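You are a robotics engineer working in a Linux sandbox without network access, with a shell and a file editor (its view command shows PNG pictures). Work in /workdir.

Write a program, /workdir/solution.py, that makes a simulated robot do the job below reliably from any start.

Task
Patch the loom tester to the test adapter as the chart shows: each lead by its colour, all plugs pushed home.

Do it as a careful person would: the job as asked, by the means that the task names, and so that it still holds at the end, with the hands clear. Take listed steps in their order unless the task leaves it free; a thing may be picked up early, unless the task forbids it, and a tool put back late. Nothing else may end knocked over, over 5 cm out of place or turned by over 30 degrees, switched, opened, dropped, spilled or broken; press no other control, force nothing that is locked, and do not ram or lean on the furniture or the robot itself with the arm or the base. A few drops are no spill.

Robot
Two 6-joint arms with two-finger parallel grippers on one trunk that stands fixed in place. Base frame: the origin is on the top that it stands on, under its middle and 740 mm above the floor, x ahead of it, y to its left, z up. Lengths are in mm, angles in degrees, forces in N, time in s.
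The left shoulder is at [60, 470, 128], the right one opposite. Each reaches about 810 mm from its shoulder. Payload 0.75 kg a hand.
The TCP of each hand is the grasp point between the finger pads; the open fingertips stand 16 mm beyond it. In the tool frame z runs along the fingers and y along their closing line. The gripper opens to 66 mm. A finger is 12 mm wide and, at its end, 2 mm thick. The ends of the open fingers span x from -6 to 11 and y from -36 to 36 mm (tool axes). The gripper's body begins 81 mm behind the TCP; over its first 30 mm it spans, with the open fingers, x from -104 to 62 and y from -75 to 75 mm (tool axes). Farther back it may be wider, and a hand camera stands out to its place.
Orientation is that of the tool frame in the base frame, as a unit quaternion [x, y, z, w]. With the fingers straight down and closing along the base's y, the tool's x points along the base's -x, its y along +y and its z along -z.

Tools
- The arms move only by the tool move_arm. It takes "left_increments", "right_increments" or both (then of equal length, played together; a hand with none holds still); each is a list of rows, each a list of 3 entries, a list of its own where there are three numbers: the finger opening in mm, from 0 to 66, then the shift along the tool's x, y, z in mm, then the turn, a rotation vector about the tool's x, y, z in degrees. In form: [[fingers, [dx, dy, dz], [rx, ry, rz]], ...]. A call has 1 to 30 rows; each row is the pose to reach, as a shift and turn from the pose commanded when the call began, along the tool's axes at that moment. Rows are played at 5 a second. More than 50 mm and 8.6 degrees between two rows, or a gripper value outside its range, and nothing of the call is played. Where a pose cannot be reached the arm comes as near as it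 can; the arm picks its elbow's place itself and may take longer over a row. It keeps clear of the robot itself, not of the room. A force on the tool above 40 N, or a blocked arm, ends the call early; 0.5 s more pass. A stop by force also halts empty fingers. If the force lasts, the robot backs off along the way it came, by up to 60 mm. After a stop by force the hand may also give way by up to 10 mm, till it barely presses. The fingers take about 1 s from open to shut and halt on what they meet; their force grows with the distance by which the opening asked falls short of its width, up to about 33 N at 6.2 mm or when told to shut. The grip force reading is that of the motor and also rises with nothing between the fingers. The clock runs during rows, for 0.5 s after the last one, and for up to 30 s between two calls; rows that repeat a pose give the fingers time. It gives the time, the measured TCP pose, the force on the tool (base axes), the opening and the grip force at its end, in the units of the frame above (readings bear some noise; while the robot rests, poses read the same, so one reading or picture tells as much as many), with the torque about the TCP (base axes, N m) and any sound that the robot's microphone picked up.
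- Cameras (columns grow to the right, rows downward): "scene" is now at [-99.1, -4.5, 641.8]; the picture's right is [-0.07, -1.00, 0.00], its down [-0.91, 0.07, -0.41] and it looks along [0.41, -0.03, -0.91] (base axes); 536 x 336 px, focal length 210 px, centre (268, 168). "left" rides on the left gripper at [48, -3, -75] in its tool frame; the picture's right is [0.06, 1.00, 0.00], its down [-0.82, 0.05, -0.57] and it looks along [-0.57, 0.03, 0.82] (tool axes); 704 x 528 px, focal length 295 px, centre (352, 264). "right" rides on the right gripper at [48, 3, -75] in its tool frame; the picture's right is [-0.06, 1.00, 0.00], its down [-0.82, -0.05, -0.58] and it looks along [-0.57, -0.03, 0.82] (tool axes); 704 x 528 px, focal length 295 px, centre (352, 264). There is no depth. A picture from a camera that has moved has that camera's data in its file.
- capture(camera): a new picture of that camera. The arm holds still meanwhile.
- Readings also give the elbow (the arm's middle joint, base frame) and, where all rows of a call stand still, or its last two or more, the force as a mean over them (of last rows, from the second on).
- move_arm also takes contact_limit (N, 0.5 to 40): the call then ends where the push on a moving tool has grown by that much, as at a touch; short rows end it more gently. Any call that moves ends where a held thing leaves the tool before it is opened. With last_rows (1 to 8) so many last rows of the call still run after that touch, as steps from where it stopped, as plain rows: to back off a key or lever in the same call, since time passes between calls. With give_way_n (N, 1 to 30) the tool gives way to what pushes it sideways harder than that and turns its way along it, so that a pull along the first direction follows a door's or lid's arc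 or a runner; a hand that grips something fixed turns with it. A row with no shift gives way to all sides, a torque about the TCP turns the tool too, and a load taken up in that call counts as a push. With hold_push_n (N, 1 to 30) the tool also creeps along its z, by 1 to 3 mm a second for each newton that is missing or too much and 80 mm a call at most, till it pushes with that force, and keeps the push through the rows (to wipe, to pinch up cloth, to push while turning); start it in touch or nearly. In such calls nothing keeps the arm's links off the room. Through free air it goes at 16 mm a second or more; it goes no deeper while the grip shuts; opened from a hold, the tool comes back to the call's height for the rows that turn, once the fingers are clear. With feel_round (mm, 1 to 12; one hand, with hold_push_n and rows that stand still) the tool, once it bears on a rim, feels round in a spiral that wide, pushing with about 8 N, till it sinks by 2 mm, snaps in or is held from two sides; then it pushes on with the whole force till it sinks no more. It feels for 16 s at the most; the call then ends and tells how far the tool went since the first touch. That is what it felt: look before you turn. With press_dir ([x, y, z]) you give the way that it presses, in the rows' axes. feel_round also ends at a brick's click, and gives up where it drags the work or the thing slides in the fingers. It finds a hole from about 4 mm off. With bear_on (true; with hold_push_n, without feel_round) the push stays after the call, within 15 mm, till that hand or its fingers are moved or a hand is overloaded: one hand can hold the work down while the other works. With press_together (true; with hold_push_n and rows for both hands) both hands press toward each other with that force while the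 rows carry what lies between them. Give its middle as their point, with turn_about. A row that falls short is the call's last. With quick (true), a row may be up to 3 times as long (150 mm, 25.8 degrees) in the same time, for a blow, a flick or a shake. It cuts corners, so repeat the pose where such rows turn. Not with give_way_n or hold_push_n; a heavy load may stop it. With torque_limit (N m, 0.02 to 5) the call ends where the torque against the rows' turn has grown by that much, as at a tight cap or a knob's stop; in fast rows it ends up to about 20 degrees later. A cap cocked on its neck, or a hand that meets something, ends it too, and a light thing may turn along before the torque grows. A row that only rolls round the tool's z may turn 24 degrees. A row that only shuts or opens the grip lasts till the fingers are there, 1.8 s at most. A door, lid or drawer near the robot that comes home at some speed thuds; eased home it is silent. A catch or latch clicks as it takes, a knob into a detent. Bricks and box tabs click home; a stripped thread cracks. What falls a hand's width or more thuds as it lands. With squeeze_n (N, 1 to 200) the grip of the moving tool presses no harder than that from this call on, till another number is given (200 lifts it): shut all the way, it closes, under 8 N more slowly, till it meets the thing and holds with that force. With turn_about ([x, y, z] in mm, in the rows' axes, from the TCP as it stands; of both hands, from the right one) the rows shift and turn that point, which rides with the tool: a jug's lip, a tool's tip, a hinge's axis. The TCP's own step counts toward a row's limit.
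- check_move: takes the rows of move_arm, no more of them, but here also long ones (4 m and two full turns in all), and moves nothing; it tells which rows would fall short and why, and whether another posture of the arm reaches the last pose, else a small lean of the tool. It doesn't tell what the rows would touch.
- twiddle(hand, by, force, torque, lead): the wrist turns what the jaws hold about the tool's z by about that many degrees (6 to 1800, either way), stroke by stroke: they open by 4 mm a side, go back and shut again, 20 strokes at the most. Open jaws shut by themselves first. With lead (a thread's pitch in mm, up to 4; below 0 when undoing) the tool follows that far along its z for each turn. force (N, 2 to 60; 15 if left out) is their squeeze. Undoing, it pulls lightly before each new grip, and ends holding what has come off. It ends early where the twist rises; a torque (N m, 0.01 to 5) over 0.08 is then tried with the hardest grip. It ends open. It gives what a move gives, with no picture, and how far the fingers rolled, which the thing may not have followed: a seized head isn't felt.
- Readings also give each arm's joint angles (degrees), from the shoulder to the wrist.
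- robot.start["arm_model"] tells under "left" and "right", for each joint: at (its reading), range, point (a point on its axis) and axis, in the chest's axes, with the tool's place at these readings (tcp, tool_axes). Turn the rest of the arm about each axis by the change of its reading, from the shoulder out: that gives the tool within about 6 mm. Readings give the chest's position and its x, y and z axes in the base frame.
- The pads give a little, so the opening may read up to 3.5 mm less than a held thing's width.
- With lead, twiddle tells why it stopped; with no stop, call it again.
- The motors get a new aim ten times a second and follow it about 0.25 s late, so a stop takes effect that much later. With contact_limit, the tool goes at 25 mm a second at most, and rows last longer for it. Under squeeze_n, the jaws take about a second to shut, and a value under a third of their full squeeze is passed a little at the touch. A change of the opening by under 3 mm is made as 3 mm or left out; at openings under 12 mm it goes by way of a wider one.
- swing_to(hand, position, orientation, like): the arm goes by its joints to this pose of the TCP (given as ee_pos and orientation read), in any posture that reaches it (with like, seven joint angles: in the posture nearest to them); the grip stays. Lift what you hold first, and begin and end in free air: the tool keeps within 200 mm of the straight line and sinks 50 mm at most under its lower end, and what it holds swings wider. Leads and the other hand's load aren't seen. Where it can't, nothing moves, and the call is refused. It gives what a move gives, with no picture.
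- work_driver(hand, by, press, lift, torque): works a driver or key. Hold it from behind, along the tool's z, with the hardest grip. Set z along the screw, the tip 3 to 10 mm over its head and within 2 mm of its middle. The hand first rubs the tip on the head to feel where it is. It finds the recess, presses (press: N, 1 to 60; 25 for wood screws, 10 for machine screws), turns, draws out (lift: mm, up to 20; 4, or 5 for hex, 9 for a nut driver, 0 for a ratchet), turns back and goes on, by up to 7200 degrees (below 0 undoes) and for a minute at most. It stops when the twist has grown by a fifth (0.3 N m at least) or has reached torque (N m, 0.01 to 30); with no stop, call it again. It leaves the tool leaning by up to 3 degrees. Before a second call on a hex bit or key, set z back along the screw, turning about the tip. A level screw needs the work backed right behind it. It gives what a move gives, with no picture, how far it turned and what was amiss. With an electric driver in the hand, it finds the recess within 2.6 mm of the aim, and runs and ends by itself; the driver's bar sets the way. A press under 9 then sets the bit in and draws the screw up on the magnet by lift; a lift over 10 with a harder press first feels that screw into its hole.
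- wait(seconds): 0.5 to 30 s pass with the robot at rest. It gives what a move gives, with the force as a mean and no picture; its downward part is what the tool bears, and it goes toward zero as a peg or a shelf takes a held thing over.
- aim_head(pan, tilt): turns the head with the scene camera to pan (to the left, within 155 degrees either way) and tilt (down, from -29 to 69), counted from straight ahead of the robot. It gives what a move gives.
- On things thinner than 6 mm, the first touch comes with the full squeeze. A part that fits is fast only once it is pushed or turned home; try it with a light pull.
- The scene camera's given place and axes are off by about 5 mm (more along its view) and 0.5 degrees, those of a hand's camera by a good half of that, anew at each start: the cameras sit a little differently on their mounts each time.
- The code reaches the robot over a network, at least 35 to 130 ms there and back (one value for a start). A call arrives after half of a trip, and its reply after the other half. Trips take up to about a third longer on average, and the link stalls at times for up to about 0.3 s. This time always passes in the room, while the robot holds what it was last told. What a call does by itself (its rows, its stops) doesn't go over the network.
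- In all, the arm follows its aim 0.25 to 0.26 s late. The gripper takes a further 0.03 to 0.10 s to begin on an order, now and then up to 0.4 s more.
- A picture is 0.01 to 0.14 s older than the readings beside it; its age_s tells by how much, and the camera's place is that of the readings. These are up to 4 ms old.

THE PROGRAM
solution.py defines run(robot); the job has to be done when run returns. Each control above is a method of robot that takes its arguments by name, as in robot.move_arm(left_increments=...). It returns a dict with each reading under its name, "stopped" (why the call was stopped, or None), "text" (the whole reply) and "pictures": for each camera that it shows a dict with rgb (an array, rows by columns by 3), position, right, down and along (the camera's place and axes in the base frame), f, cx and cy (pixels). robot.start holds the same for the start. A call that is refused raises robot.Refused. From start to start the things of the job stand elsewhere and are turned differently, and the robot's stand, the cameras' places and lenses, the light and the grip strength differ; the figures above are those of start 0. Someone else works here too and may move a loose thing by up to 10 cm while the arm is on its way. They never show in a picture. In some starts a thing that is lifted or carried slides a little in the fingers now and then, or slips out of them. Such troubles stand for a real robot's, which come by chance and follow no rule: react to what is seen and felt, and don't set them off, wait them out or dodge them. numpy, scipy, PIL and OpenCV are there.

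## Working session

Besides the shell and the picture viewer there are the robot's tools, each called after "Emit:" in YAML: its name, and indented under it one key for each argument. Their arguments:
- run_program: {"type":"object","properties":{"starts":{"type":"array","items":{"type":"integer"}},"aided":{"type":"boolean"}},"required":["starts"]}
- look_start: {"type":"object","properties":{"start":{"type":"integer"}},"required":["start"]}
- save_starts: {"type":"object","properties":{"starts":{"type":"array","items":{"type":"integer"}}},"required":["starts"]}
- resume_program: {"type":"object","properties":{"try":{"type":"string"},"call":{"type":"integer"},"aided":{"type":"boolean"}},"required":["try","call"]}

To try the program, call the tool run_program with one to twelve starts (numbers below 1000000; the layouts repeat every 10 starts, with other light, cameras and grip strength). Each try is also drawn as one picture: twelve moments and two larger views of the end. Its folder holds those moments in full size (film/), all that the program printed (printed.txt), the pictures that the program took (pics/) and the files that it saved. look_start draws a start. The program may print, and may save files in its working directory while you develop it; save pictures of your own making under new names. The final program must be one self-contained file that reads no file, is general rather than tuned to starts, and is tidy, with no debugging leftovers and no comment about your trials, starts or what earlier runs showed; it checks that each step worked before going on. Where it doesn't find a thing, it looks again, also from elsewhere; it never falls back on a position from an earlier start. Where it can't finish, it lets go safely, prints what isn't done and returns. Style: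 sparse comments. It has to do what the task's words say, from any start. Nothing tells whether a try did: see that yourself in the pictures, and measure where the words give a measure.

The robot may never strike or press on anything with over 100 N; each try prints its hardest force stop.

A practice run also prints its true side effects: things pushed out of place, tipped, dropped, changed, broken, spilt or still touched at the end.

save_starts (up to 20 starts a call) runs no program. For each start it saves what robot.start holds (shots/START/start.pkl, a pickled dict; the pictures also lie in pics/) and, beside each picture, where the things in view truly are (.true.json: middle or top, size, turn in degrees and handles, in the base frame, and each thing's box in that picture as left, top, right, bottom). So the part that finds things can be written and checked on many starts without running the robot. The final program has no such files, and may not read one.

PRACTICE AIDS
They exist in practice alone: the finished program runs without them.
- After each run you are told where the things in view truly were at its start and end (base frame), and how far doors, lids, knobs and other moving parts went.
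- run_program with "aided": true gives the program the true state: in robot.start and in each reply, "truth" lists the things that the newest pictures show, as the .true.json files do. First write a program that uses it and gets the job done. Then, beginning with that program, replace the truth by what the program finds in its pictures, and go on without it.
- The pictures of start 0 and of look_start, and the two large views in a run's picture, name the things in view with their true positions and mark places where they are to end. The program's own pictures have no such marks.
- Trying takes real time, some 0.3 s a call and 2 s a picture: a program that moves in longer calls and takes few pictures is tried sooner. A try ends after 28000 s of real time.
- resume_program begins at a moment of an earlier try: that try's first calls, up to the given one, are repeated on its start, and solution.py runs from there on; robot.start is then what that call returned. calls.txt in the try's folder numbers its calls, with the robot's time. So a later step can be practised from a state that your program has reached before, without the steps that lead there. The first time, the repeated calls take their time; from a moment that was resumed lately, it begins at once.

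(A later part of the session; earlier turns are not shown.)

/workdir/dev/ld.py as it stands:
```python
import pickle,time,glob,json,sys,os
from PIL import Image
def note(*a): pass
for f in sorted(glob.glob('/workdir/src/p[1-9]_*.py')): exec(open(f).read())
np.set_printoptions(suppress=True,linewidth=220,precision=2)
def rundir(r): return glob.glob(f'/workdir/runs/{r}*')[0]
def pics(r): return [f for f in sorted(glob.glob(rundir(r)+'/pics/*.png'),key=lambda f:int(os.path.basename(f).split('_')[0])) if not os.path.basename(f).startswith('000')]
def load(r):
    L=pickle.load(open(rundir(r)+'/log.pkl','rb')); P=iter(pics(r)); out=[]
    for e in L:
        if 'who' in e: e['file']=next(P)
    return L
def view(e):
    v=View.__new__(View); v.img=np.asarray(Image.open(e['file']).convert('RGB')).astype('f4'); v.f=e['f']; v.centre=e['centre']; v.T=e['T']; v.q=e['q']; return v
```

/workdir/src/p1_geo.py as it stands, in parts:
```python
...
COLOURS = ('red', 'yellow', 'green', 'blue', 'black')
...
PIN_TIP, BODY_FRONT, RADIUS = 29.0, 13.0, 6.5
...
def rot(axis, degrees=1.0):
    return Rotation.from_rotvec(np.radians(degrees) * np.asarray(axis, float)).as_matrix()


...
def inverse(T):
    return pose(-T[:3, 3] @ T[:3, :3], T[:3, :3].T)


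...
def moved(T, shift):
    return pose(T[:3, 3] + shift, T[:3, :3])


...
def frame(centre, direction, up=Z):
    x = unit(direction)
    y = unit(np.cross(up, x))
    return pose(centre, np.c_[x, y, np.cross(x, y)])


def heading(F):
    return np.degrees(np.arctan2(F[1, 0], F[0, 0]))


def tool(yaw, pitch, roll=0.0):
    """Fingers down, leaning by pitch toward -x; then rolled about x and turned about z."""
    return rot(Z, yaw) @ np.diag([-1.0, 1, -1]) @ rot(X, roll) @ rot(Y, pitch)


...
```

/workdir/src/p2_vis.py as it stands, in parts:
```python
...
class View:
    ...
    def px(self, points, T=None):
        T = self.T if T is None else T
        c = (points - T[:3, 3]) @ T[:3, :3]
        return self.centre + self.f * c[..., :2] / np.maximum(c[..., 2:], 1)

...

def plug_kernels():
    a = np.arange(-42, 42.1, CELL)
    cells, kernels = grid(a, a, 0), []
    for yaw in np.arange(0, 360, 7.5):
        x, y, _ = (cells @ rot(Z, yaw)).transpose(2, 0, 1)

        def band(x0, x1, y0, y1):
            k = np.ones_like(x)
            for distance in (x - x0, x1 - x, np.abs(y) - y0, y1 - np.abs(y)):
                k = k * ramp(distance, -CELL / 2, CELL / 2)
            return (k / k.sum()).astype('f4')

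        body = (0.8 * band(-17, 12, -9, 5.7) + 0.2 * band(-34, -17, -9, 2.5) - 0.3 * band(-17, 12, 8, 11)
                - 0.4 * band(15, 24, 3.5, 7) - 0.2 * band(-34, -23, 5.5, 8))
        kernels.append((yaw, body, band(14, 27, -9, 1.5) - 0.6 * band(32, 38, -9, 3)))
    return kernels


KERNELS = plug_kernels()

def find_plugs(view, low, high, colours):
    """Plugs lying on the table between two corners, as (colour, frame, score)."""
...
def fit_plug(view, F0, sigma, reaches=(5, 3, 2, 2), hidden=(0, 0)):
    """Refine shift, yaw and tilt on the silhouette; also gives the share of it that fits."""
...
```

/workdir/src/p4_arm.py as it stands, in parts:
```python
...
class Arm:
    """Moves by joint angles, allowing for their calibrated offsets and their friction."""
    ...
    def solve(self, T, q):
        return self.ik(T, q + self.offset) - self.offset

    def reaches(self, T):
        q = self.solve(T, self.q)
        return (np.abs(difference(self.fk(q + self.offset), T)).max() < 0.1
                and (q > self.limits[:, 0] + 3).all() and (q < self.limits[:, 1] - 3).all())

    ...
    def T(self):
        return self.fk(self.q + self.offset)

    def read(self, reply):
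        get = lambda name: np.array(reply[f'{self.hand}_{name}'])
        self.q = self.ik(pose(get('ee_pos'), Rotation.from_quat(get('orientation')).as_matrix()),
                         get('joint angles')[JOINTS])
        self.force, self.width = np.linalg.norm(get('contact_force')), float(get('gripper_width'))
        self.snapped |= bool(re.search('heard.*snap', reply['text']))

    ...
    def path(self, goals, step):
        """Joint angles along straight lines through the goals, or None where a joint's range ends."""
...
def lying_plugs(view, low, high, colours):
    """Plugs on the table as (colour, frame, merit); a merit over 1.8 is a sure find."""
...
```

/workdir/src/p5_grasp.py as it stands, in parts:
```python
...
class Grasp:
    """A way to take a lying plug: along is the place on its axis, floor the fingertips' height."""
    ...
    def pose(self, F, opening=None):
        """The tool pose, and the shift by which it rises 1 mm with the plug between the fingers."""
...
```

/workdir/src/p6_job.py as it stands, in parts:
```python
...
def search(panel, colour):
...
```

View /workdir/pics/m.png

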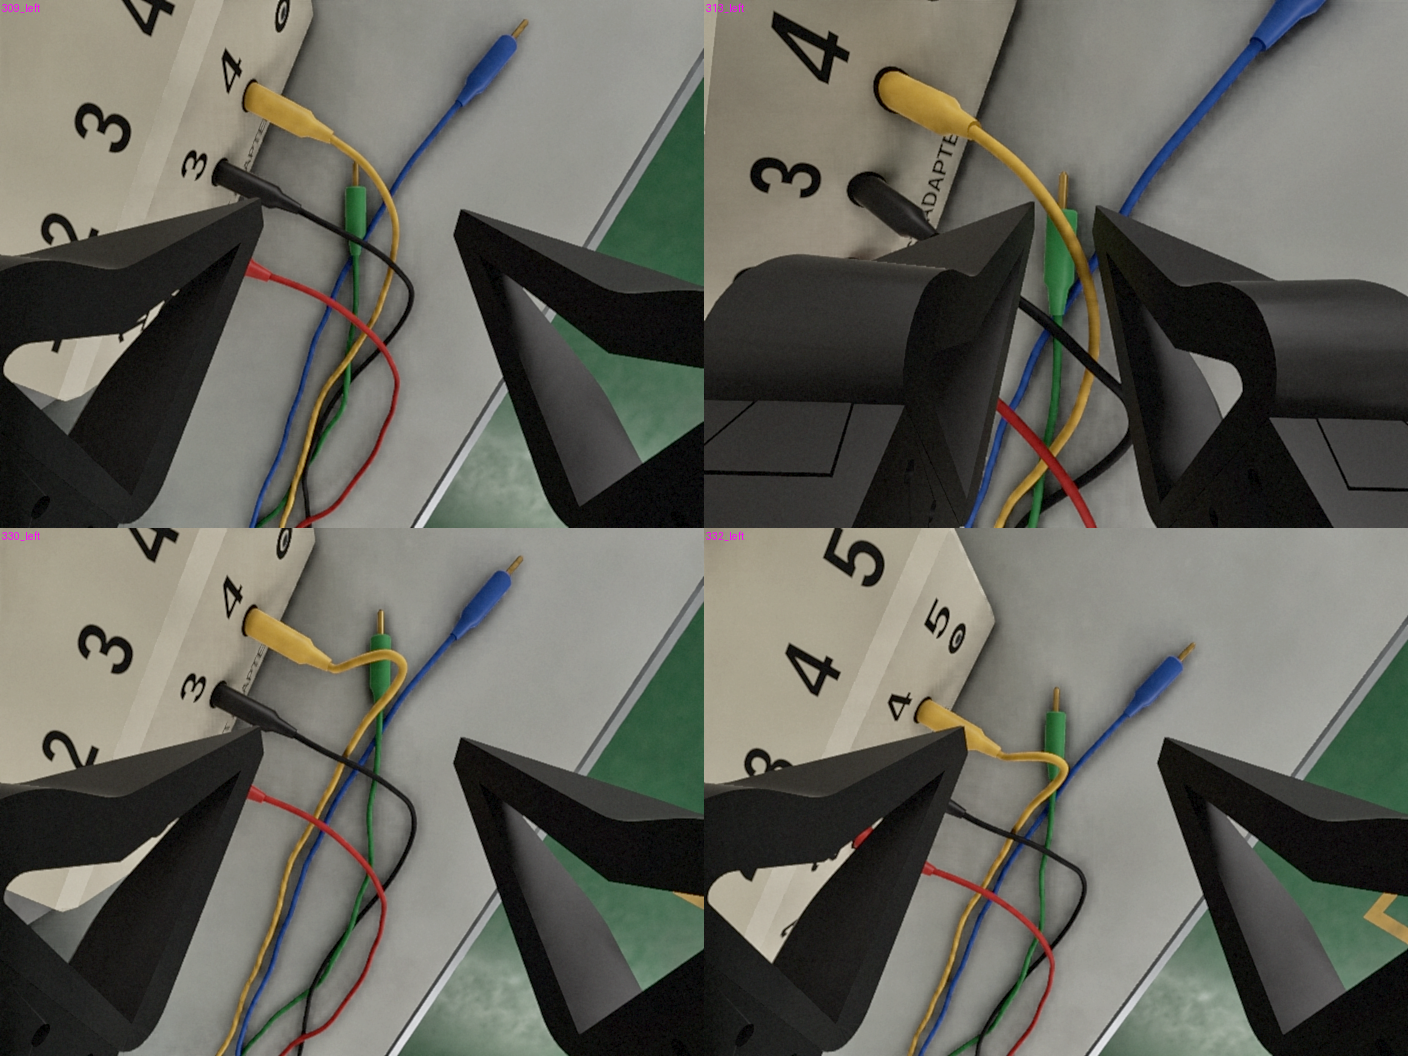

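```bash
cd /workdir && grep -E 'options|=== next|plugs \{.+\}' runs/022_start108/printed.txt | cut -c1-230 | head -48; echo; grep -E 'options|=== next|plugs \{.+\}' runs/022_start105/printed.txt | cut -c1-230 | head -16
```

```text
[29#9] plugs {red:(108.77 226.11 90.10 2.33) yellow:(145.37 271.22 95.62 2.16) green:(171.11 203.66 100.22 2.21)}
[29#9] plugs {red:(108.41 225.71 90.15 2.15) yellow:(145.39 271.63 95.31 2.27) green:(170.87 203.57 99.34 2.33) blue:(221.85 423.04 85.22 1.92) black:(187.71 297.73 90.10 2.26)}
[29#9] plugs {green:(171.25 203.84 99.85 2.28) black:(188.21 298.28 90.14 2.25)}
[29#9] plugs {blue:(221.61 423.73 86.11 2.22)}
[29#9] plugs {green:(171.18 203.08 99.86 2.23) blue:(222.07 423.10 85.92 2.20) black:(188.06 298.12 90.38 2.31)}
[29#9] plugs {red:(108.89 226.03 90.64 2.24) yellow:(145.80 271.35 95.38 2.25) green:(171.25 203.54 99.44 2.25)}
[29#9] plugs {red:(108.74 225.91 90.35 2.26) yellow:(145.38 270.95 95.46 2.35)}
[42#15] plugs {red:(161.04 -370.13 -86.27 2.16) yellow:(124.44 -317.41 -86.92 2.18) blue:(132.62 -163.33 -105.55 2.12) black:(166.83 -296.98 -94.39 1.95)}
[42#15] plugs {red:(160.82 -369.88 -86.48 2.21) yellow:(124.35 -317.51 -87.10 2.14) green:(227.12 -390.27 -85.44 2.20) blue:(132.59 -163.28 -105.26 2.04) black:(166.71 -297.16 -94.71 2.17)}
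[42#15] plugs {red:(161.06 -370.00 -86.03 2.10) yellow:(124.57 -317.60 -87.09 2.21) green:(227.14 -390.41 -86.03 2.04) black:(166.81 -297.50 -94.51 1.87)}
[42#15] plugs {green:(227.06 -390.05 -86.08 2.30)}
[42#15] plugs {red:(160.87 -369.39 -86.47 2.24) green:(227.07 -389.67 -85.79 2.16) blue:(132.76 -163.19 -105.67 1.99)}
[42#15] plugs {red:(160.98 -370.29 -86.36 2.10) yellow:(124.52 -317.38 -87.08 2.01) blue:(132.49 -163.67 -105.77 2.09)}
[43#15] options ((-29.30 0 red) (-27.30 1 black) (-26.52 0 green) (-21.41 1 yellow))
[43#15] === next left red () 50.29
[45#16] plugs {red:(109.25 225.87 89.47 2.41) yellow:(145.95 271.31 94.98 2.30) green:(171.75 203.28 100.93 2.25) black:(188.99 297.91 90.39 2.21)}
[77#19] plugs {yellow:(143.13 272.52 95.66 2.34)}
[77#19] options ((-27.30 1 black) (-21.41 1 yellow) (-17.66 1 blue) (-13.78 0 yellow))
[77#19] === next right black () 0
[80#20] plugs {red:(149.27 -300.35 -92.83 2.35) yellow:(120.35 -315.03 -88.90 2.36) green:(227.16 -390.68 -84.91 2.10) black:(169.06 -292.40 -104.34 2.01)}
[109#23] plugs {red:(142.28 -299.93 -97.18 2.19) blue:(143.64 -165.28 -105.28 2.24)}
[109#23] options ((-40.53 1 red) (-17.11 1 blue) (-15.68 0 black) (-14.19 0 yellow))
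[109#23] === next right red () 0
[111#24] plugs {red:(142.33 -299.73 -97.38 2.37) yellow:(120.80 -315.08 -89.07 2.31) green:(227.19 -390.77 -85.37 2.13)}
[127#25] options ((-17.11 1 blue) (-15.68 0 black) (-14.19 0 yellow) (3.51 0 green))
[127#25] === next right blue () 103.10
[129#26] plugs {blue:(159.50 -167.96 -99.87 2.32)}
[142#27] options ((-29.60 1 yellow) (-15.68 0 black) (-14.19 0 yellow) (-3.79 1 red))
[142#27] === next right yellow () 0
[144#28] plugs {yellow:(130.12 -319.57 -104.46 2.41) green:(227.43 -390.91 -85.46 2.16)}
[163#29] options ((-15.68 0 black) (-5.52 0 yellow) (-3.79 1 red) (3.51 0 green))
[163#29] === next left black () 0
[166#30] plugs {yellow:(153.73 236.06 100.16 2.29) green:(169.60 196.43 100.87 2.18) blue:(207.86 308.82 76.64 2.01) black:(191.14 280.83 83.86 2.05)}
[193#33] plugs {yellow:(153.62 235.25 100.06 2.23) green:(174.22 196.60 111.69 2.05)}
[193#33] options ((-4.98 0 yellow) (-3.79 1 red) (3.64 0 green) (5.74 1 green))
[193#33] === next left yellow () 38.92
[195#34] plugs {yellow:(153.72 235.86 99.91 2.27) green:(174.52 196.53 111.53 1.96) blue:(209.41 308.32 75.87 2.37)}
[220#37] plugs {green:(172.96 194.24 112.00 2.12)}
[220#37] options ((-3.79 1 red) (-3.51 1 yellow) (3.57 0 green) (5.74 1 green))
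[220#37] === next right red () 0
[223#38] plugs {red:(191.23 -311.21 -75.99 2.36) yellow:(208.83 -305.03 -91.09 2.36) green:(225.87 -390.65 -85.70 2.22) blue:(232.94 -283.86 -92.69 2.25)}
[238#39] options ((-3.20 1 yellow) (3.57 0 green) (10.84 1 red) (18.01 1 blue))
[238#39] === next right yellow () 0
[240#40] plugs {red:(249.28 -336.99 -77.53 2.30) yellow:(208.87 -305.25 -91.24 2.42) green:(225.75 -390.90 -85.68 2.27) blue:(227.59 -284.61 -92.01 2.42)}
[269#43] plugs {blue:(227.80 -284.54 -91.70 2.20)}
[269#43] options ((3.57 0 green) (10.83 1 red) (17.75 1 blue) (21.09 0 blue))
[269#43] === next left green () 70.90
[272#44] plugs {green:(173.24 193.94 114.91 2.20) blue:(212.09 308.30 75.68 1.95)}

[21#7] plugs {red:(311.66 204.57 67.00 2.32) yellow:(145.99 274.61 82.91 2.39) green:(197.08 252.47 86.51 2.15) black:(167.63 357.22 86.88 2.23)}
[21#7] plugs {red:(311.29 204.03 67.13 1.85) yellow:(146.03 274.57 82.57 2.32) green:(197.02 251.56 87.20 2.19) black:(167.45 357.05 87.35 2.27)}
[21#7] plugs {red:(311.71 204.01 66.84 2.20) yellow:(146.03 274.75 83.16 2.08) green:(197.05 252.11 87.53 2.02) blue:(284.47 372.92 91.39 2.30) black:(167.38 357.54 87.41 2.35)}
[21#7] plugs {red:(311.82 204.70 66.85 2.25) green:(197.46 252.32 87.05 2.19) blue:(284.42 371.66 91.68 2.28)}
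[21#7] plugs {red:(312.11 203.85 66.92 2.29) green:(197.48 251.09 87.39 2.11) blue:(285.02 372.22 91.25 2.30) black:(167.58 356.98 87.37 2.29)}
[21#7] plugs {red:(311.94 204.67 66.42 2.21) yellow:(146.35 274.23 83.13 2.21) black:(167.58 356.97 87.58 2.21)}
[21#7] plugs {red:(312.30 205.07 65.28 2.05) yellow:(146.30 274.23 82.41 2.38)}
[34#13] plugs {yellow:(118.79 -321.64 -96.82 2.30) green:(150.52 -345.60 -94.06 2.18) blue:(292.85 -225.85 -92.33 2.23)}
[34#13] plugs {yellow:(118.67 -321.87 -96.86 2.28) green:(150.42 -345.54 -94.36 2.20) blue:(292.55 -225.81 -92.50 2.24)}
[34#13] plugs {red:(259.16 -384.67 -92.75 2.20) yellow:(118.77 -321.82 -96.80 2.28) green:(150.67 -345.62 -93.71 2.18) blue:(293.30 -225.41 -91.86 2.34)}
[34#13] plugs {red:(259.14 -385.02 -92.87 2.37) blue:(292.88 -226.08 -91.97 2.22)}
[34#13] plugs {red:(259.26 -385.02 -92.72 2.23) green:(150.67 -346.10 -94.45 1.88) blue:(293.16 -225.88 -92.11 2.17)}
[34#13] plugs {yellow:(118.96 -322.01 -97.12 2.16) green:(150.62 -345.94 -94.07 2.18) blue:(293.05 -225.89 -91.95 2.33)}
[35#13] options ((-21.60 1 yellow) (-12.78 0 yellow) (0.00 1 black) (3.83 0 green))
[35#13] === next right yellow () 0
[37#14] plugs {yellow:(119.17 -322.04 -96.55 2.33) green:(150.92 -345.86 -93.28 2.11)}
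```

```bash
cd /workdir && cat > dev/t1.py <<'E'
exec(open('dev/ld.py').read())
L=[e for e in load('022_start105') if 'who' in e]
P=np.array([150,-241,6.5])
for e in L:
    if e['hand']!='right' or e['n']>345: continue
    if not any(w in e['who'] for w in ('view_from',)): continue
    v=view(e)
    if e['n']<35: 
        continue
    cells=None
    r=find_plugs(v,P[:2]-50,P[:2]+50,['black'])
    out=[]
    for c,F,s in r:
        F2,q=fit_plug(v,F,(4,4,1,8,1.5)); out.append((F2[:2,3].round(1).tolist(),round(heading(F2)),round(s,2),round(q,2)))
    print(e['n'],os.path.basename(e['file']),out)
for e in L:
    if e['hand']=='right' and e['n']<35:
        v=view(e); r=find_plugs(v,P[:2]-50,P[:2]+50,['black']); out=[]
        for c,F,s in r:
            F2,q=fit_plug(v,F,(5,5,25,10,4)); out.append((F2[:3,3].round(1).tolist(),round(heading(F2)),round(s,2),round(q,2)))
        print(e['n'],os.path.basename(e['file']),v.px(P).round(),out)
E
python dev/t1.py; grep -E '=== next|aimed|enter|push .* True|rings|calib' runs/022_start107/printed.txt | awk '/next right/{p=1} /next left/{p=0} p||/calib/' | cut -c1-150 | grep -v 'aimed 0 [-25]' | head -50
```

```text
37 045_right.png [([151.8, -247.3], -83, 0.94, 0.42), ([120.9, -269.5], 71, 0.76, 0.3)]
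74 088_right.png [([148.7, -239.8], 99, 1.17, 0.37), ([158.8, -230.2], 18, 0.71, 0.27)]
108 128_right.png [([147.3, -240.6], 110, 1.03, 0.33), ([157.1, -234.8], 45, 0.82, 0.29), ([115.8, -246.3], 88, 0.76, 0.39)]
110 131_right.png [([151.3, -228.7], 90, 1.11, 0.54), ([116.8, -232.7], 88, 0.97, 0.33)]
112 133_right.png [([150.4, -236.3], 85, 1.27, 0.32), ([136.9, -230.4], 128, 0.83, 0.22)]
114 135_right.png [([150.1, -236.7], 86, 1.25, 0.42), ([137.6, -232.3], 127, 0.82, 0.22)]
126 149_right.png [([149.9, -236.7], 86, 1.24, 0.41), ([136.9, -231.9], 128, 0.81, 0.21)]
143 168_right.png [([149.8, -237.0], 86, 1.25, 0.39), ([136.4, -232.1], 127, 0.82, 0.18)]
191 221_right.png [([147.5, -221.5], 90, 1.04, 0.27)]
220 252_right.png [([149.8, -242.4], -91, 1.05, 0.81), ([186.2, -258.7], -13, 0.76, 0.25), ([172.5, -272.8], 150, 0.76, 0.16)]
222 255_right.png [([150.2, -236.7], 89, 1.22, 0.61), ([136.4, -231.1], 136, 0.93, 0.25)]
247 281_right.png [([149.3, -242.4], -91, 1.21, 0.85), ([178.6, -202.8], -145, 0.98, 0.19), ([158.2, -204.6], -140, 0.82, 0.14)]
274 310_right.png [([149.8, -242.6], -91, 1.09, 0.79), ([176.2, -227.2], -149, 0.96, 0.2), ([179.3, -248.2], 158, 0.88, 0.15)]
340 380_right.png [([150.1, -236.7], 89, 1.24, 0.61), ([136.9, -230.7], 135, 0.86, 0.23)]
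24 029_right.png [307. 174.] [([150.2, -238.3, 18.7], -94, 1.09, 0.59), ([116.0, -264.8, 9.1], -87, 0.96, 0.41)]
26 031_right.png [398.  91.] [([156.9, -240.5, 16.0], -95, 1.14, 0.56), ([116.0, -277.0, 5.6], 59, 0.88, 0.25)]
28 034_right.png [484. 247.] [([118.9, -267.3, 2.5], -62, 0.95, 0.2), ([134.6, -258.6, 2.0], -98, 0.83, 0.3), ([144.1, -265.9, 2.2], -139, 0.79, 0.16)]
30 036_right.png [536. 392.] [([177.5, -279.0, 3.5], -76, 0.75, 0.23), ([107.1, -202.9, 7.1], 84, 0.74, 0.02)]
32 038_right.png [475. 325.] [([155.2, -238.6, -1.8], -93, 0.94, 0.73), ([136.4, -232.2, 4.0], 69, 0.86, 0.15), ([120.5, -202.3, 12.8], -14, 0.86, 0.09)]
34 041_right.png [299. 185.] [([151.7, -241.9, 7.0], -87, 1.07, 0.52), ([119.6, -265.8, 4.9], -83, 0.91, 0.33), ([173.4, -281.8, 1.5], 162, 0.75, 0.22)]
[16#5] calib [  0.   -0.3  -0.6   4.    1.6  -2.8   3.1   1.3   0.1   0.    0.1  -0.3 100.8 174.6  -1.2] 2 (5 2 5 3 4) 0.24 [1.2 1.3 1.9 2. ] [ 0.2  0
[18#6] calib [ -0.   -0.4  -0.4   4.    1.6  -2.7   3.2   1.4   0.1   0.1   0.1  -0.2 100.8 174.7  -1.1] 3 (6 3 6 3 4) 0.24 [1.3 1.4 1.9 2. ] [ 0.2  0
[29#11] calib [   0.    -0.3    0.2    1.3    2.4   -1.6    5.2    2.5    0.1   -0.2    0.1    0.2   99.4 -178.3   -0. ] 2 (3 4 4) 0.20 [1.  1.  1.2 1
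[31#12] calib [  -0.    -0.1    0.1    1.3    2.4   -1.6    5.2    2.7   -0.1   -0.1    0.1    0.2   99.4 -177.7    0. ] 3 (4 5 4) 0.22 [1.  1.2 1.3 1
[32#12] === next right yellow () 0
[54#15] rings [ 0.1 -0.3  0.1  0.  -0.   0.1] [ 0.2 -0.3  0.1] [0.9 0.8 0.8 0.9] pitch 25.03
[55#15] aimed 0 0 [ 132.7 -218.2   44.7]
[56#15] enter 5 [-3.8 -0.4 -0.3] 11.80
[57#15] enter 9 [-5.4 -0.3 -0.1] 15.16
[60#15] push 11 [-16.3  -0.6   0.9] [-0.1  0.3 -0.1] [ 6.1 -4.7 -3.1] True
[114#22] === next right green () 0
[130#25] rings [-0.3  0.1  0.2  0.  -0.1  0.1] [-0.3  0.1  0.2] [0.9 1.  0.9 0.9] pitch 30.02
[132#25] aimed 0 0 [ 132.2 -177.8   44.9]
[133#25] enter 5 [-1.  -0.  -0.1] 11.69
[134#25] enter 9 [-4.8 -0.5  0.6] 13.81
[137#25] push 11 [-16.2  -0.8   1.5] [-0.2  0.4  0.3] [ 6.1 -5.8 -0.2] True
[205#34] === next right red () 0
[223#37] rings [ 0.4 -0.1 -0.   0.  -0.  -0. ] [ 0.3 -0.1 -0. ] [0.9] pitch 30.02
[228#37] aimed 0 0 [ 132.9 -257.5   45.1]
[229#37] enter 5 [-1.6 -0.3  0.1] 14.44
[230#37] enter 9 [-1.7 -0.  -0.2] 20.28
[233#38] rings [ 0.5 -0.3  0.2 -0.  -0.1 -0. ] [ 0.5 -0.3  0.3] [0.9] pitch 29.93
[236#38] enter 5 [-0.8  0.3 -0.2] 12.31
[237#38] enter 9 [-1.1  0.2 -0.5] 24.36
[240#39] rings [ 0.3 -0.3  0.2 -0.  -0.   0. ] [ 0.3 -0.3  0.3] [0.9] pitch 29.93
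[242#39] enter 5 [-0.3  0.4  0. ] 17.53
[243#39] enter 9 [-0.4  0.5 -0.1] 20.68
[246#40] rings [ 0.3 -0.2  0.  -0.   0.   0. ] [ 0.3 -0.2  0. ] [0.8] pitch 29.92
[248#40] enter 5 [-0.   0.7 -0.2] 17.30
[249#40] enter 9 [ 0.1  0.8 -0.2] 22.78
[252#41] rings [ 0.3 -0.3 -0.1  0.  -0.  -0. ] [ 0.3 -0.3 -0.1] [0.9] pitch 29.89
[255#41] enter 5 [-0.2  0.4 -0.1] 17.79
[256#41] enter 9 [-0.3  0.5 -0.1] 20.22
[259#42] rings [ 0.6 -0.2  0.2 -0.  -0.  -0. ] [ 0.5 -0.2  0.2] [0.9] pitch 29.93
[260#42] aimed 2.50 0 [ 132.8 -255.5   45.4]
[261#42] enter 5 [-0.6  0.4  0.1] 15.92
[262#42] enter 9 [-0.6  0.4  0. ] 19.79
[265#43] rings [ 0.  -0.2 -0.2  0.   0.  -0. ] [ 0.  -0.2 -0.3] [0.9] pitch 29.94
[266#43] aimed -2.50 0 [ 132.6 -260.1   44.5]
[267#43] enter 5 [-3.2  1.8  0.7] 14.40
[268#43] enter 9 [-5.1  1.7  0.7] 16.14
[273#43] push 13 [-15.6  -0.2   1.3] [-0.1  0.4  0. ] [10.1 -5.3 -1.2] True
[279#44] === next right black () 56.80
[298#47] rings [-0.4  0.   0.3  0.1 -0.   0.1] [-0.5  0.   0.4] [0.9 0.9] pitch 30.23
[302#47] aimed 0 0 [132.4 -97.7  45.4]
[303#47] enter 5 [-1.7  0.2  0.7] 14.91
[304#47] enter 9 [-5.2 -0.6  1.1] 14.85
[306#47] push 10 [-16.7  -1.   -0.2] [-0.6  0.5  0.3] [-0.2 -8.9 -2.3] True
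[345#53] === next right blue () 0
[361#56] rings [-0.5 -0.1  0.2  0.  -0.  -0. ] [-0.4 -0.1  0.2] [0.9] pitch 30.03
```

```bash
cd /workdir && cat > dev/bias.py <<'E'
import sys,re,glob,numpy as np
np.set_printoptions(suppress=True,precision=1,linewidth=200)
al=[]
for f in sorted(glob.glob('runs/022*/printed.txt')):
    d={'left':[],'right':[]}
    for l in open(f):
        if '=== next' in l: h=l.split()[3]
        if re.search(r'\] push 6 ',l):
            d[h].append([float(x) for x in re.search(r'push 6 \[([^\]]*)\]',l).group(1).split()])
    for h in d:
        a=np.array(d[h]); print(f.split('/')[1][4:],h[0],'y',a[:,1],'z',a[:,2]); al.append(a[:5,1:])
al=np.array(al); print('total sd',al.reshape(-1,2).std(0),'mean',al.mean((0,1)),'within',np.sqrt(al.var(1,ddof=1).mean(0)))
E
python dev/bias.py
```

```text
start100 l y [0.7 0.  0.3 0.1 0.1] z [ 0.7  0.2  0.9  0.2 -0.2]
start100 r y [-0.7 -0.1 -0.7 -0.1 -0.4] z [ 0.3 -0.6 -0.1  0.2 -0.3]
start101 l y [0.6 0.4 0.5 0.7 0.4] z [0.2 0.6 0.9 0.4 0.3]
start101 r y [-0.2  0.1  0.3  0.3  0.1] z [0.7 0.6 0.7 0.3 0.1]
start102 l y [ 0.1  0.3 -0.2  0.4  0.2] z [ 0.2  0.3  1.  -0.1 -0.1]
start102 r y [-0.2 -0.2 -0.2 -0.5 -0.4] z [ 0.4  0.3 -0.  -0.4 -0.7]
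start103 l y [0.8 0.6 0.2 0.3 0.1] z [ 1.1  0.4  0.4 -0.1 -0.5]
start103 r y [-0.2 -0.4 -0.2 -0.3 -0.3] z [ 0.7  0.4  0.3 -0.3 -0. ]
start104 l y [ 0.3 -0.   0.3  0.1  0.1] z [ 1.   0.2 -0.1  0.3 -0.9]
start104 r y [-0.3 -0.8 -0.3 -0.2 -0.2] z [-0.5 -0.2 -0.1 -0.1 -0.3]
start105 l y [ 0.2  0.3 -0.2  0.1  0.4] z [0.4 0.2 1.  0.7 0. ]
start105 r y [-0.6 -0.1 -0.3 -0.3  0.1] z [ 0.7 -0.   0.3 -0.1 -0.2]
start106 l y [-0.2 -0.   0.2 -0.   0.1] z [ 0.2  0.7 -0.4  0.3  0.2]
start106 r y [-0.2 -0.4 -0.3 -0.5 -0.1] z [0.6 0.5 0.5 1.3 0.4]
start107 l y [-0.1 -0.1  0.3  0.   0.2] z [0.6 0.6 0.6 0.7 0.3]
start107 r y [-0.8 -0.4 -0.4 -0.6 -0.6] z [0.8 1.  0.9 1.  0.8]
start108 l y [ 1.1  0.2 -0.   0.7  0.3] z [ 0.4  0.8 -0.3 -0.1  0.7]
start108 r y [-0.8 -0.3 -0.4 -0.7 -0.3] z [ 0.5  0.1 -0.4 -1.3 -0.2]
start109 l y [ 0.1  0.5 -0.2  0.  -0.2] z [ 0.7  1.   0.7 -0.5  0.1]
start109 r y [-0.2 -0.3 -0.2 -0.1 -0.3] z [ 0.5  1.2  0.4 -0.1  0.4]
total sd [0.4 0.5] mean [-0.   0.3] within [0.2 0.4]
```

```bash
cd /workdir && nproc && cat > dev/t2.py <<'E'
exec(open('dev/ld.py').read())
import inspect as I
src=open('src/p2_vis.py').read()
a=src.index('def plug_kernels'); b=src.index('KERNELS = ')
def kern(pin):
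    g=dict(globals()); exec(src[a:b].replace('band(14, 27, -9, 1.5) - 0.6 * band(32, 38, -9, 3)',pin),g); return g['plug_kernels']()
K={'old':KERNELS,'s.6':kern('band(14, 27, -9, 1.5) - 0.6 * band(32, 38, -9, 3) - 0.6*band(14,27,4,8)'),'s1':kern('band(14, 27, -9, 1.5) - 0.6 * band(32, 38, -9, 3) - band(14,27,4,8)')}
L=[e for e in load('022_start105') if 'who' in e]
P=np.array([150,-241,6.5])
for e in L:
    if e['hand']!='right' or not 35<e['n']<345 or 'view_from' not in e['who']: continue
    v=view(e); s=''
    for k in K:
        KERNELS=K[k]
        r=sorted(lying_plugs(v,P[:2]-60,P[:2]+60,['black']),key=lambda x:-x[2])[:1]
        s+=f' | {k} '+' '.join(f'{F[0,3]:.0f},{F[1,3]:.0f} h{heading(F):.0f} m{m:.2f}' for c,F,m in r)
    print(e['n'],s)
E
python dev/t2.py
```

```text
2
37  | old 151,-248 h-85 m1.32 | s.6 151,-248 h-85 m1.31 | s1 151,-248 h-85 m1.31
74  | old 150,-240 h100 m1.53 | s.6 150,-242 h-91 m1.87 | s1 150,-242 h-91 m1.87
108  | old 155,-209 h-86 m1.38 | s.6 150,-242 h-91 m1.64 | s1 150,-242 h-91 m1.64
110  | old 151,-229 h90 m1.66 | s.6 150,-242 h-91 m1.87 | s1 150,-242 h-91 m1.87
112  | old 151,-236 h84 m1.67 | s.6 150,-236 h84 m1.44 | s1 150,-243 h-91 m1.45
114  | old 150,-237 h86 m1.69 | s.6 150,-237 h86 m1.46 | s1 150,-242 h-91 m1.41
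126  | old 150,-237 h85 m1.69 | s.6 150,-237 h85 m1.46 | s1 150,-242 h-91 m1.42
143  | old 150,-237 h86 m1.63 | s.6 150,-237 h86 m1.40 | s1 150,-242 h-91 m1.51
191  | old 149,-221 h99 m1.50 | s.6 150,-221 h85 m0.97 | s1 150,-242 h-90 m1.58
220  | old 150,-242 h-91 m1.92 | s.6 150,-242 h-91 m1.92 | s1 150,-242 h-91 m1.92
222  | old 150,-237 h89 m1.79 | s.6 150,-242 h-91 m1.86 | s1 150,-242 h-91 m1.86
247  | old 149,-242 h-91 m2.05 | s.6 149,-242 h-91 m2.05 | s1 149,-242 h-91 m2.05
274  | old 150,-243 h-91 m1.87 | s.6 150,-243 h-91 m1.87 | s1 150,-243 h-91 m1.87
340  | old 150,-237 h89 m1.84 | s.6 150,-243 h-91 m1.83 | s1 150,-243 h-91 m1.83
```

```bash
cd /workdir && cat > dev/t3.py <<'E'
exec(open('dev/t2.py').read().split("L=[e for")[0])
del K['s.6']
n=0;tot={k:0 for k in K}
for r in ('022_start100','022_start101','022_start103','022_start104','022_start106','022_start108','022_start109'):
  for e in [e for e in load(r) if 'who' in e]:
    if 'hover' not in e['who'] and not ('add' in e['who'] and n%3==0): n+=1; continue
    n+=1
    v=view(e); y=v.T[1,3]; res={}
    for k in K:
        KERNELS=K[k]
        res[k]={}
        for c,F,m in lying_plugs(v,(80,y-170),(370,y+170),COLOURS):
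            if m>res[k].get(c,(1.35,))[0]: res[k][c]=(m,F[0,3],F[1,3],heading(F))
        tot[k]+=sum(x[0]>1.8 for x in res[k].values())
    for c in COLOURS:
        a,b=res['old'].get(c,(0,0,0,0)),res['s1'].get(c,(0,0,0,0))
        if max(a[0],b[0])>1.6 and (abs(a[0]-b[0])>.15 or abs(a[3]-b[3])>10): print(r,e['n'],e['who'][-6:],c,np.array(a).round(2),np.array(b).round(2))
print(tot)
E
time python dev/t3.py
```

```text
022_start100 31 om/add yellow [   1.54  126.09 -347.59  -93.7 ] [   1.7   126.85 -340.98   85.51]
022_start100 279 /hover yellow [  1.67 121.33 198.74 174.69] [  1.52 148.67 197.2  -10.49]
022_start103 24 om/add black [   1.91  132.13 -159.43  -86.9 ] [   1.75  132.14 -159.41  -86.89]
022_start103 79 /hover black [   1.91  143.8  -169.06  -93.19] [   1.72  143.8  -169.05  -93.16]
022_start106 218 /hover yellow [  1.61 111.   215.93   6.38] [  1.42 121.77 218.12  -0.85]
022_start108 40 om/add blue [   2.09  147.29 -162.7  -108.35] [   1.83  146.79 -165.17 -109.76]
022_start108 80 /hover blue [   2.21  143.8  -164.99 -105.32] [   1.98  143.8  -164.99 -105.32]
022_start108 111 /hover blue [   2.25  143.92 -164.98 -104.91] [   2.05  143.92 -164.98 -104.91]
022_start108 166 /hover green [  2.21 169.6  196.42 100.86] [  1.97 169.6  196.42 100.86]
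022_start108 195 /hover green [  1.98 174.53 196.53 111.52] [  1.76 174.53 196.53 111.52]
022_start108 272 /hover green [  2.19 173.22 193.96 114.91] [  2.04 173.22 193.96 114.91]
022_start108 294 /hover black [  1.62 107.53 203.8   41.31] [0 0 0 0]
022_start109 286 /hover yellow [   1.6   135.06 -198.8  -175.92] [   1.39  205.08 -183.43   33.06]
{'old': 309, 's1': 306}
real	3m0.366s
user	2m57.720s
sys	0m2.481s
```

```bash
cd /workdir && ls shots | head -3; cat > dev/t4.py <<'E'
exec(open('dev/ld.py').read())
class R: pass
r=R(); r.start=pickle.load(open(sorted(glob.glob('shots/*/start.pkl'))[0],'rb'))
for hand in ('right','left'):
    arm=Arm(r,hand); s=arm.side
    held=Grasp(30,0,0,-3,24,0).held(pose([200,0,6.5],np.eye(3)))
    for y in (100,140,180,260):
        T0=frame([160,s*y,45],-X)@inverse(held)
        arm.q=arm.solve(pose([280,s*330,200],tool(-45*s,30)),arm.q)
        p=arm.path([moved(T0,40*Z),T0],30); arm.q=p[-1]
        o=[]
        for turn in (60,30,0):
            T=pose([230,s*y,RADIUS],rot(Z,180-turn*s))@inverse(held)
            p=arm.path([moved(arm.T,25*Z),moved(T,60*Z),T],15)
            o.append((turn,arm.reaches(T),arm.reaches(moved(T,60*Z)),p is not None))
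        print(hand,y,arm.q.round(),o)
    print(arm.limits.T)
E
python dev/t4.py; awk '/^\[373#/,/^\[380#/' runs/022_start105/printed.txt | cut -c1-200; sed -n 370,382p runs/022_start105/calls.txt; grep -n -A12 '^\[412#' runs/022_start105/printed.txt | grep -E 'plugs|grasp' | cut -c1-200
```

```text
0
1
10
right 100 [60. 23. 99. 27. 76. 50.] [(60, np.True_, np.True_, True), (30, np.True_, np.True_, True), (0, np.True_, np.True_, True)]
right 140 [ 57.  17. 108.  26.  74.  46.] [(60, np.True_, np.True_, True), (30, np.True_, np.True_, True), (0, np.True_, np.True_, True)]
right 180 [ 54.  12. 115.  25.  73.  42.] [(60, np.True_, np.True_, True), (30, np.True_, np.True_, True), (0, np.True_, np.True_, True)]
right 260 [ 45.   3. 129.  22.  72.  34.] [(60, np.True_, np.True_, True), (30, np.True_, np.True_, True), (0, np.True_, np.True_, True)]
[[-175. -104.    2. -175. -105. -175.]
 [ 175.   70.  178.  175.  126.  175.]]
left 100 [60. 23. 99. 27. 76. 50.] [(60, np.True_, np.True_, True), (30, np.True_, np.True_, True), (0, np.True_, np.True_, True)]
left 140 [ 57.  17. 108.  26.  74.  46.] [(60, np.True_, np.True_, True), (30, np.True_, np.True_, True), (0, np.True_, np.True_, True)]
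left 180 [ 54.  12. 115.  25.  73.  42.] [(60, np.True_, np.True_, True), (30, np.True_, np.True_, True), (0, np.True_, np.True_, True)]
left 260 [ 45.   3. 129.  22.  72.  34.] [(60, np.True_, np.True_, True), (30, np.True_, np.True_, True), (0, np.True_, np.True_, True)]
[[-175. -104.    2. -175. -105. -175.]
 [ 175.   70.  178.  175.  126.  175.]]
[373#57] inhand [ 0.3  0.5 -0. ] [ 0.1  0.  -2. ] 0.35
black plug, right side: the right arm cannot turn that way
[380#57] options ((-27.56 0 black) (31.94 1 black) (95.37 1 red))
370 553.3 s move_arm
371 554.4 s move_arm
372 555.3 s move_arm
373 555.4 s capture
374 556.6 s move_arm
375 560.6 s move_arm
376 561.5 s move_arm
377 562.7 s move_arm
378 564.0 s move_arm
379 565.6 s move_arm
380 566.4 s swing_to
381 568.5 s move_arm
382 571.0 s move_arm
273:[412#61] plugs {}
276-[415#62] plugs {red:(262.34 -345.92 -99.87 1.82)}
277-[417#63] plugs {}
278-[419#64] plugs {black:(207.55 -93.49 67.01 1.85)}
279-[421#65] plugs {black:(207.90 -94.48 71.77 2.10)}
280-[422#65] grasp {pitch:30 roll:8 skew:16 along:1 opening:24 floor:0 width:11.40 for_plugging:True cost:7.20} 35.63 9.23 0.00
```

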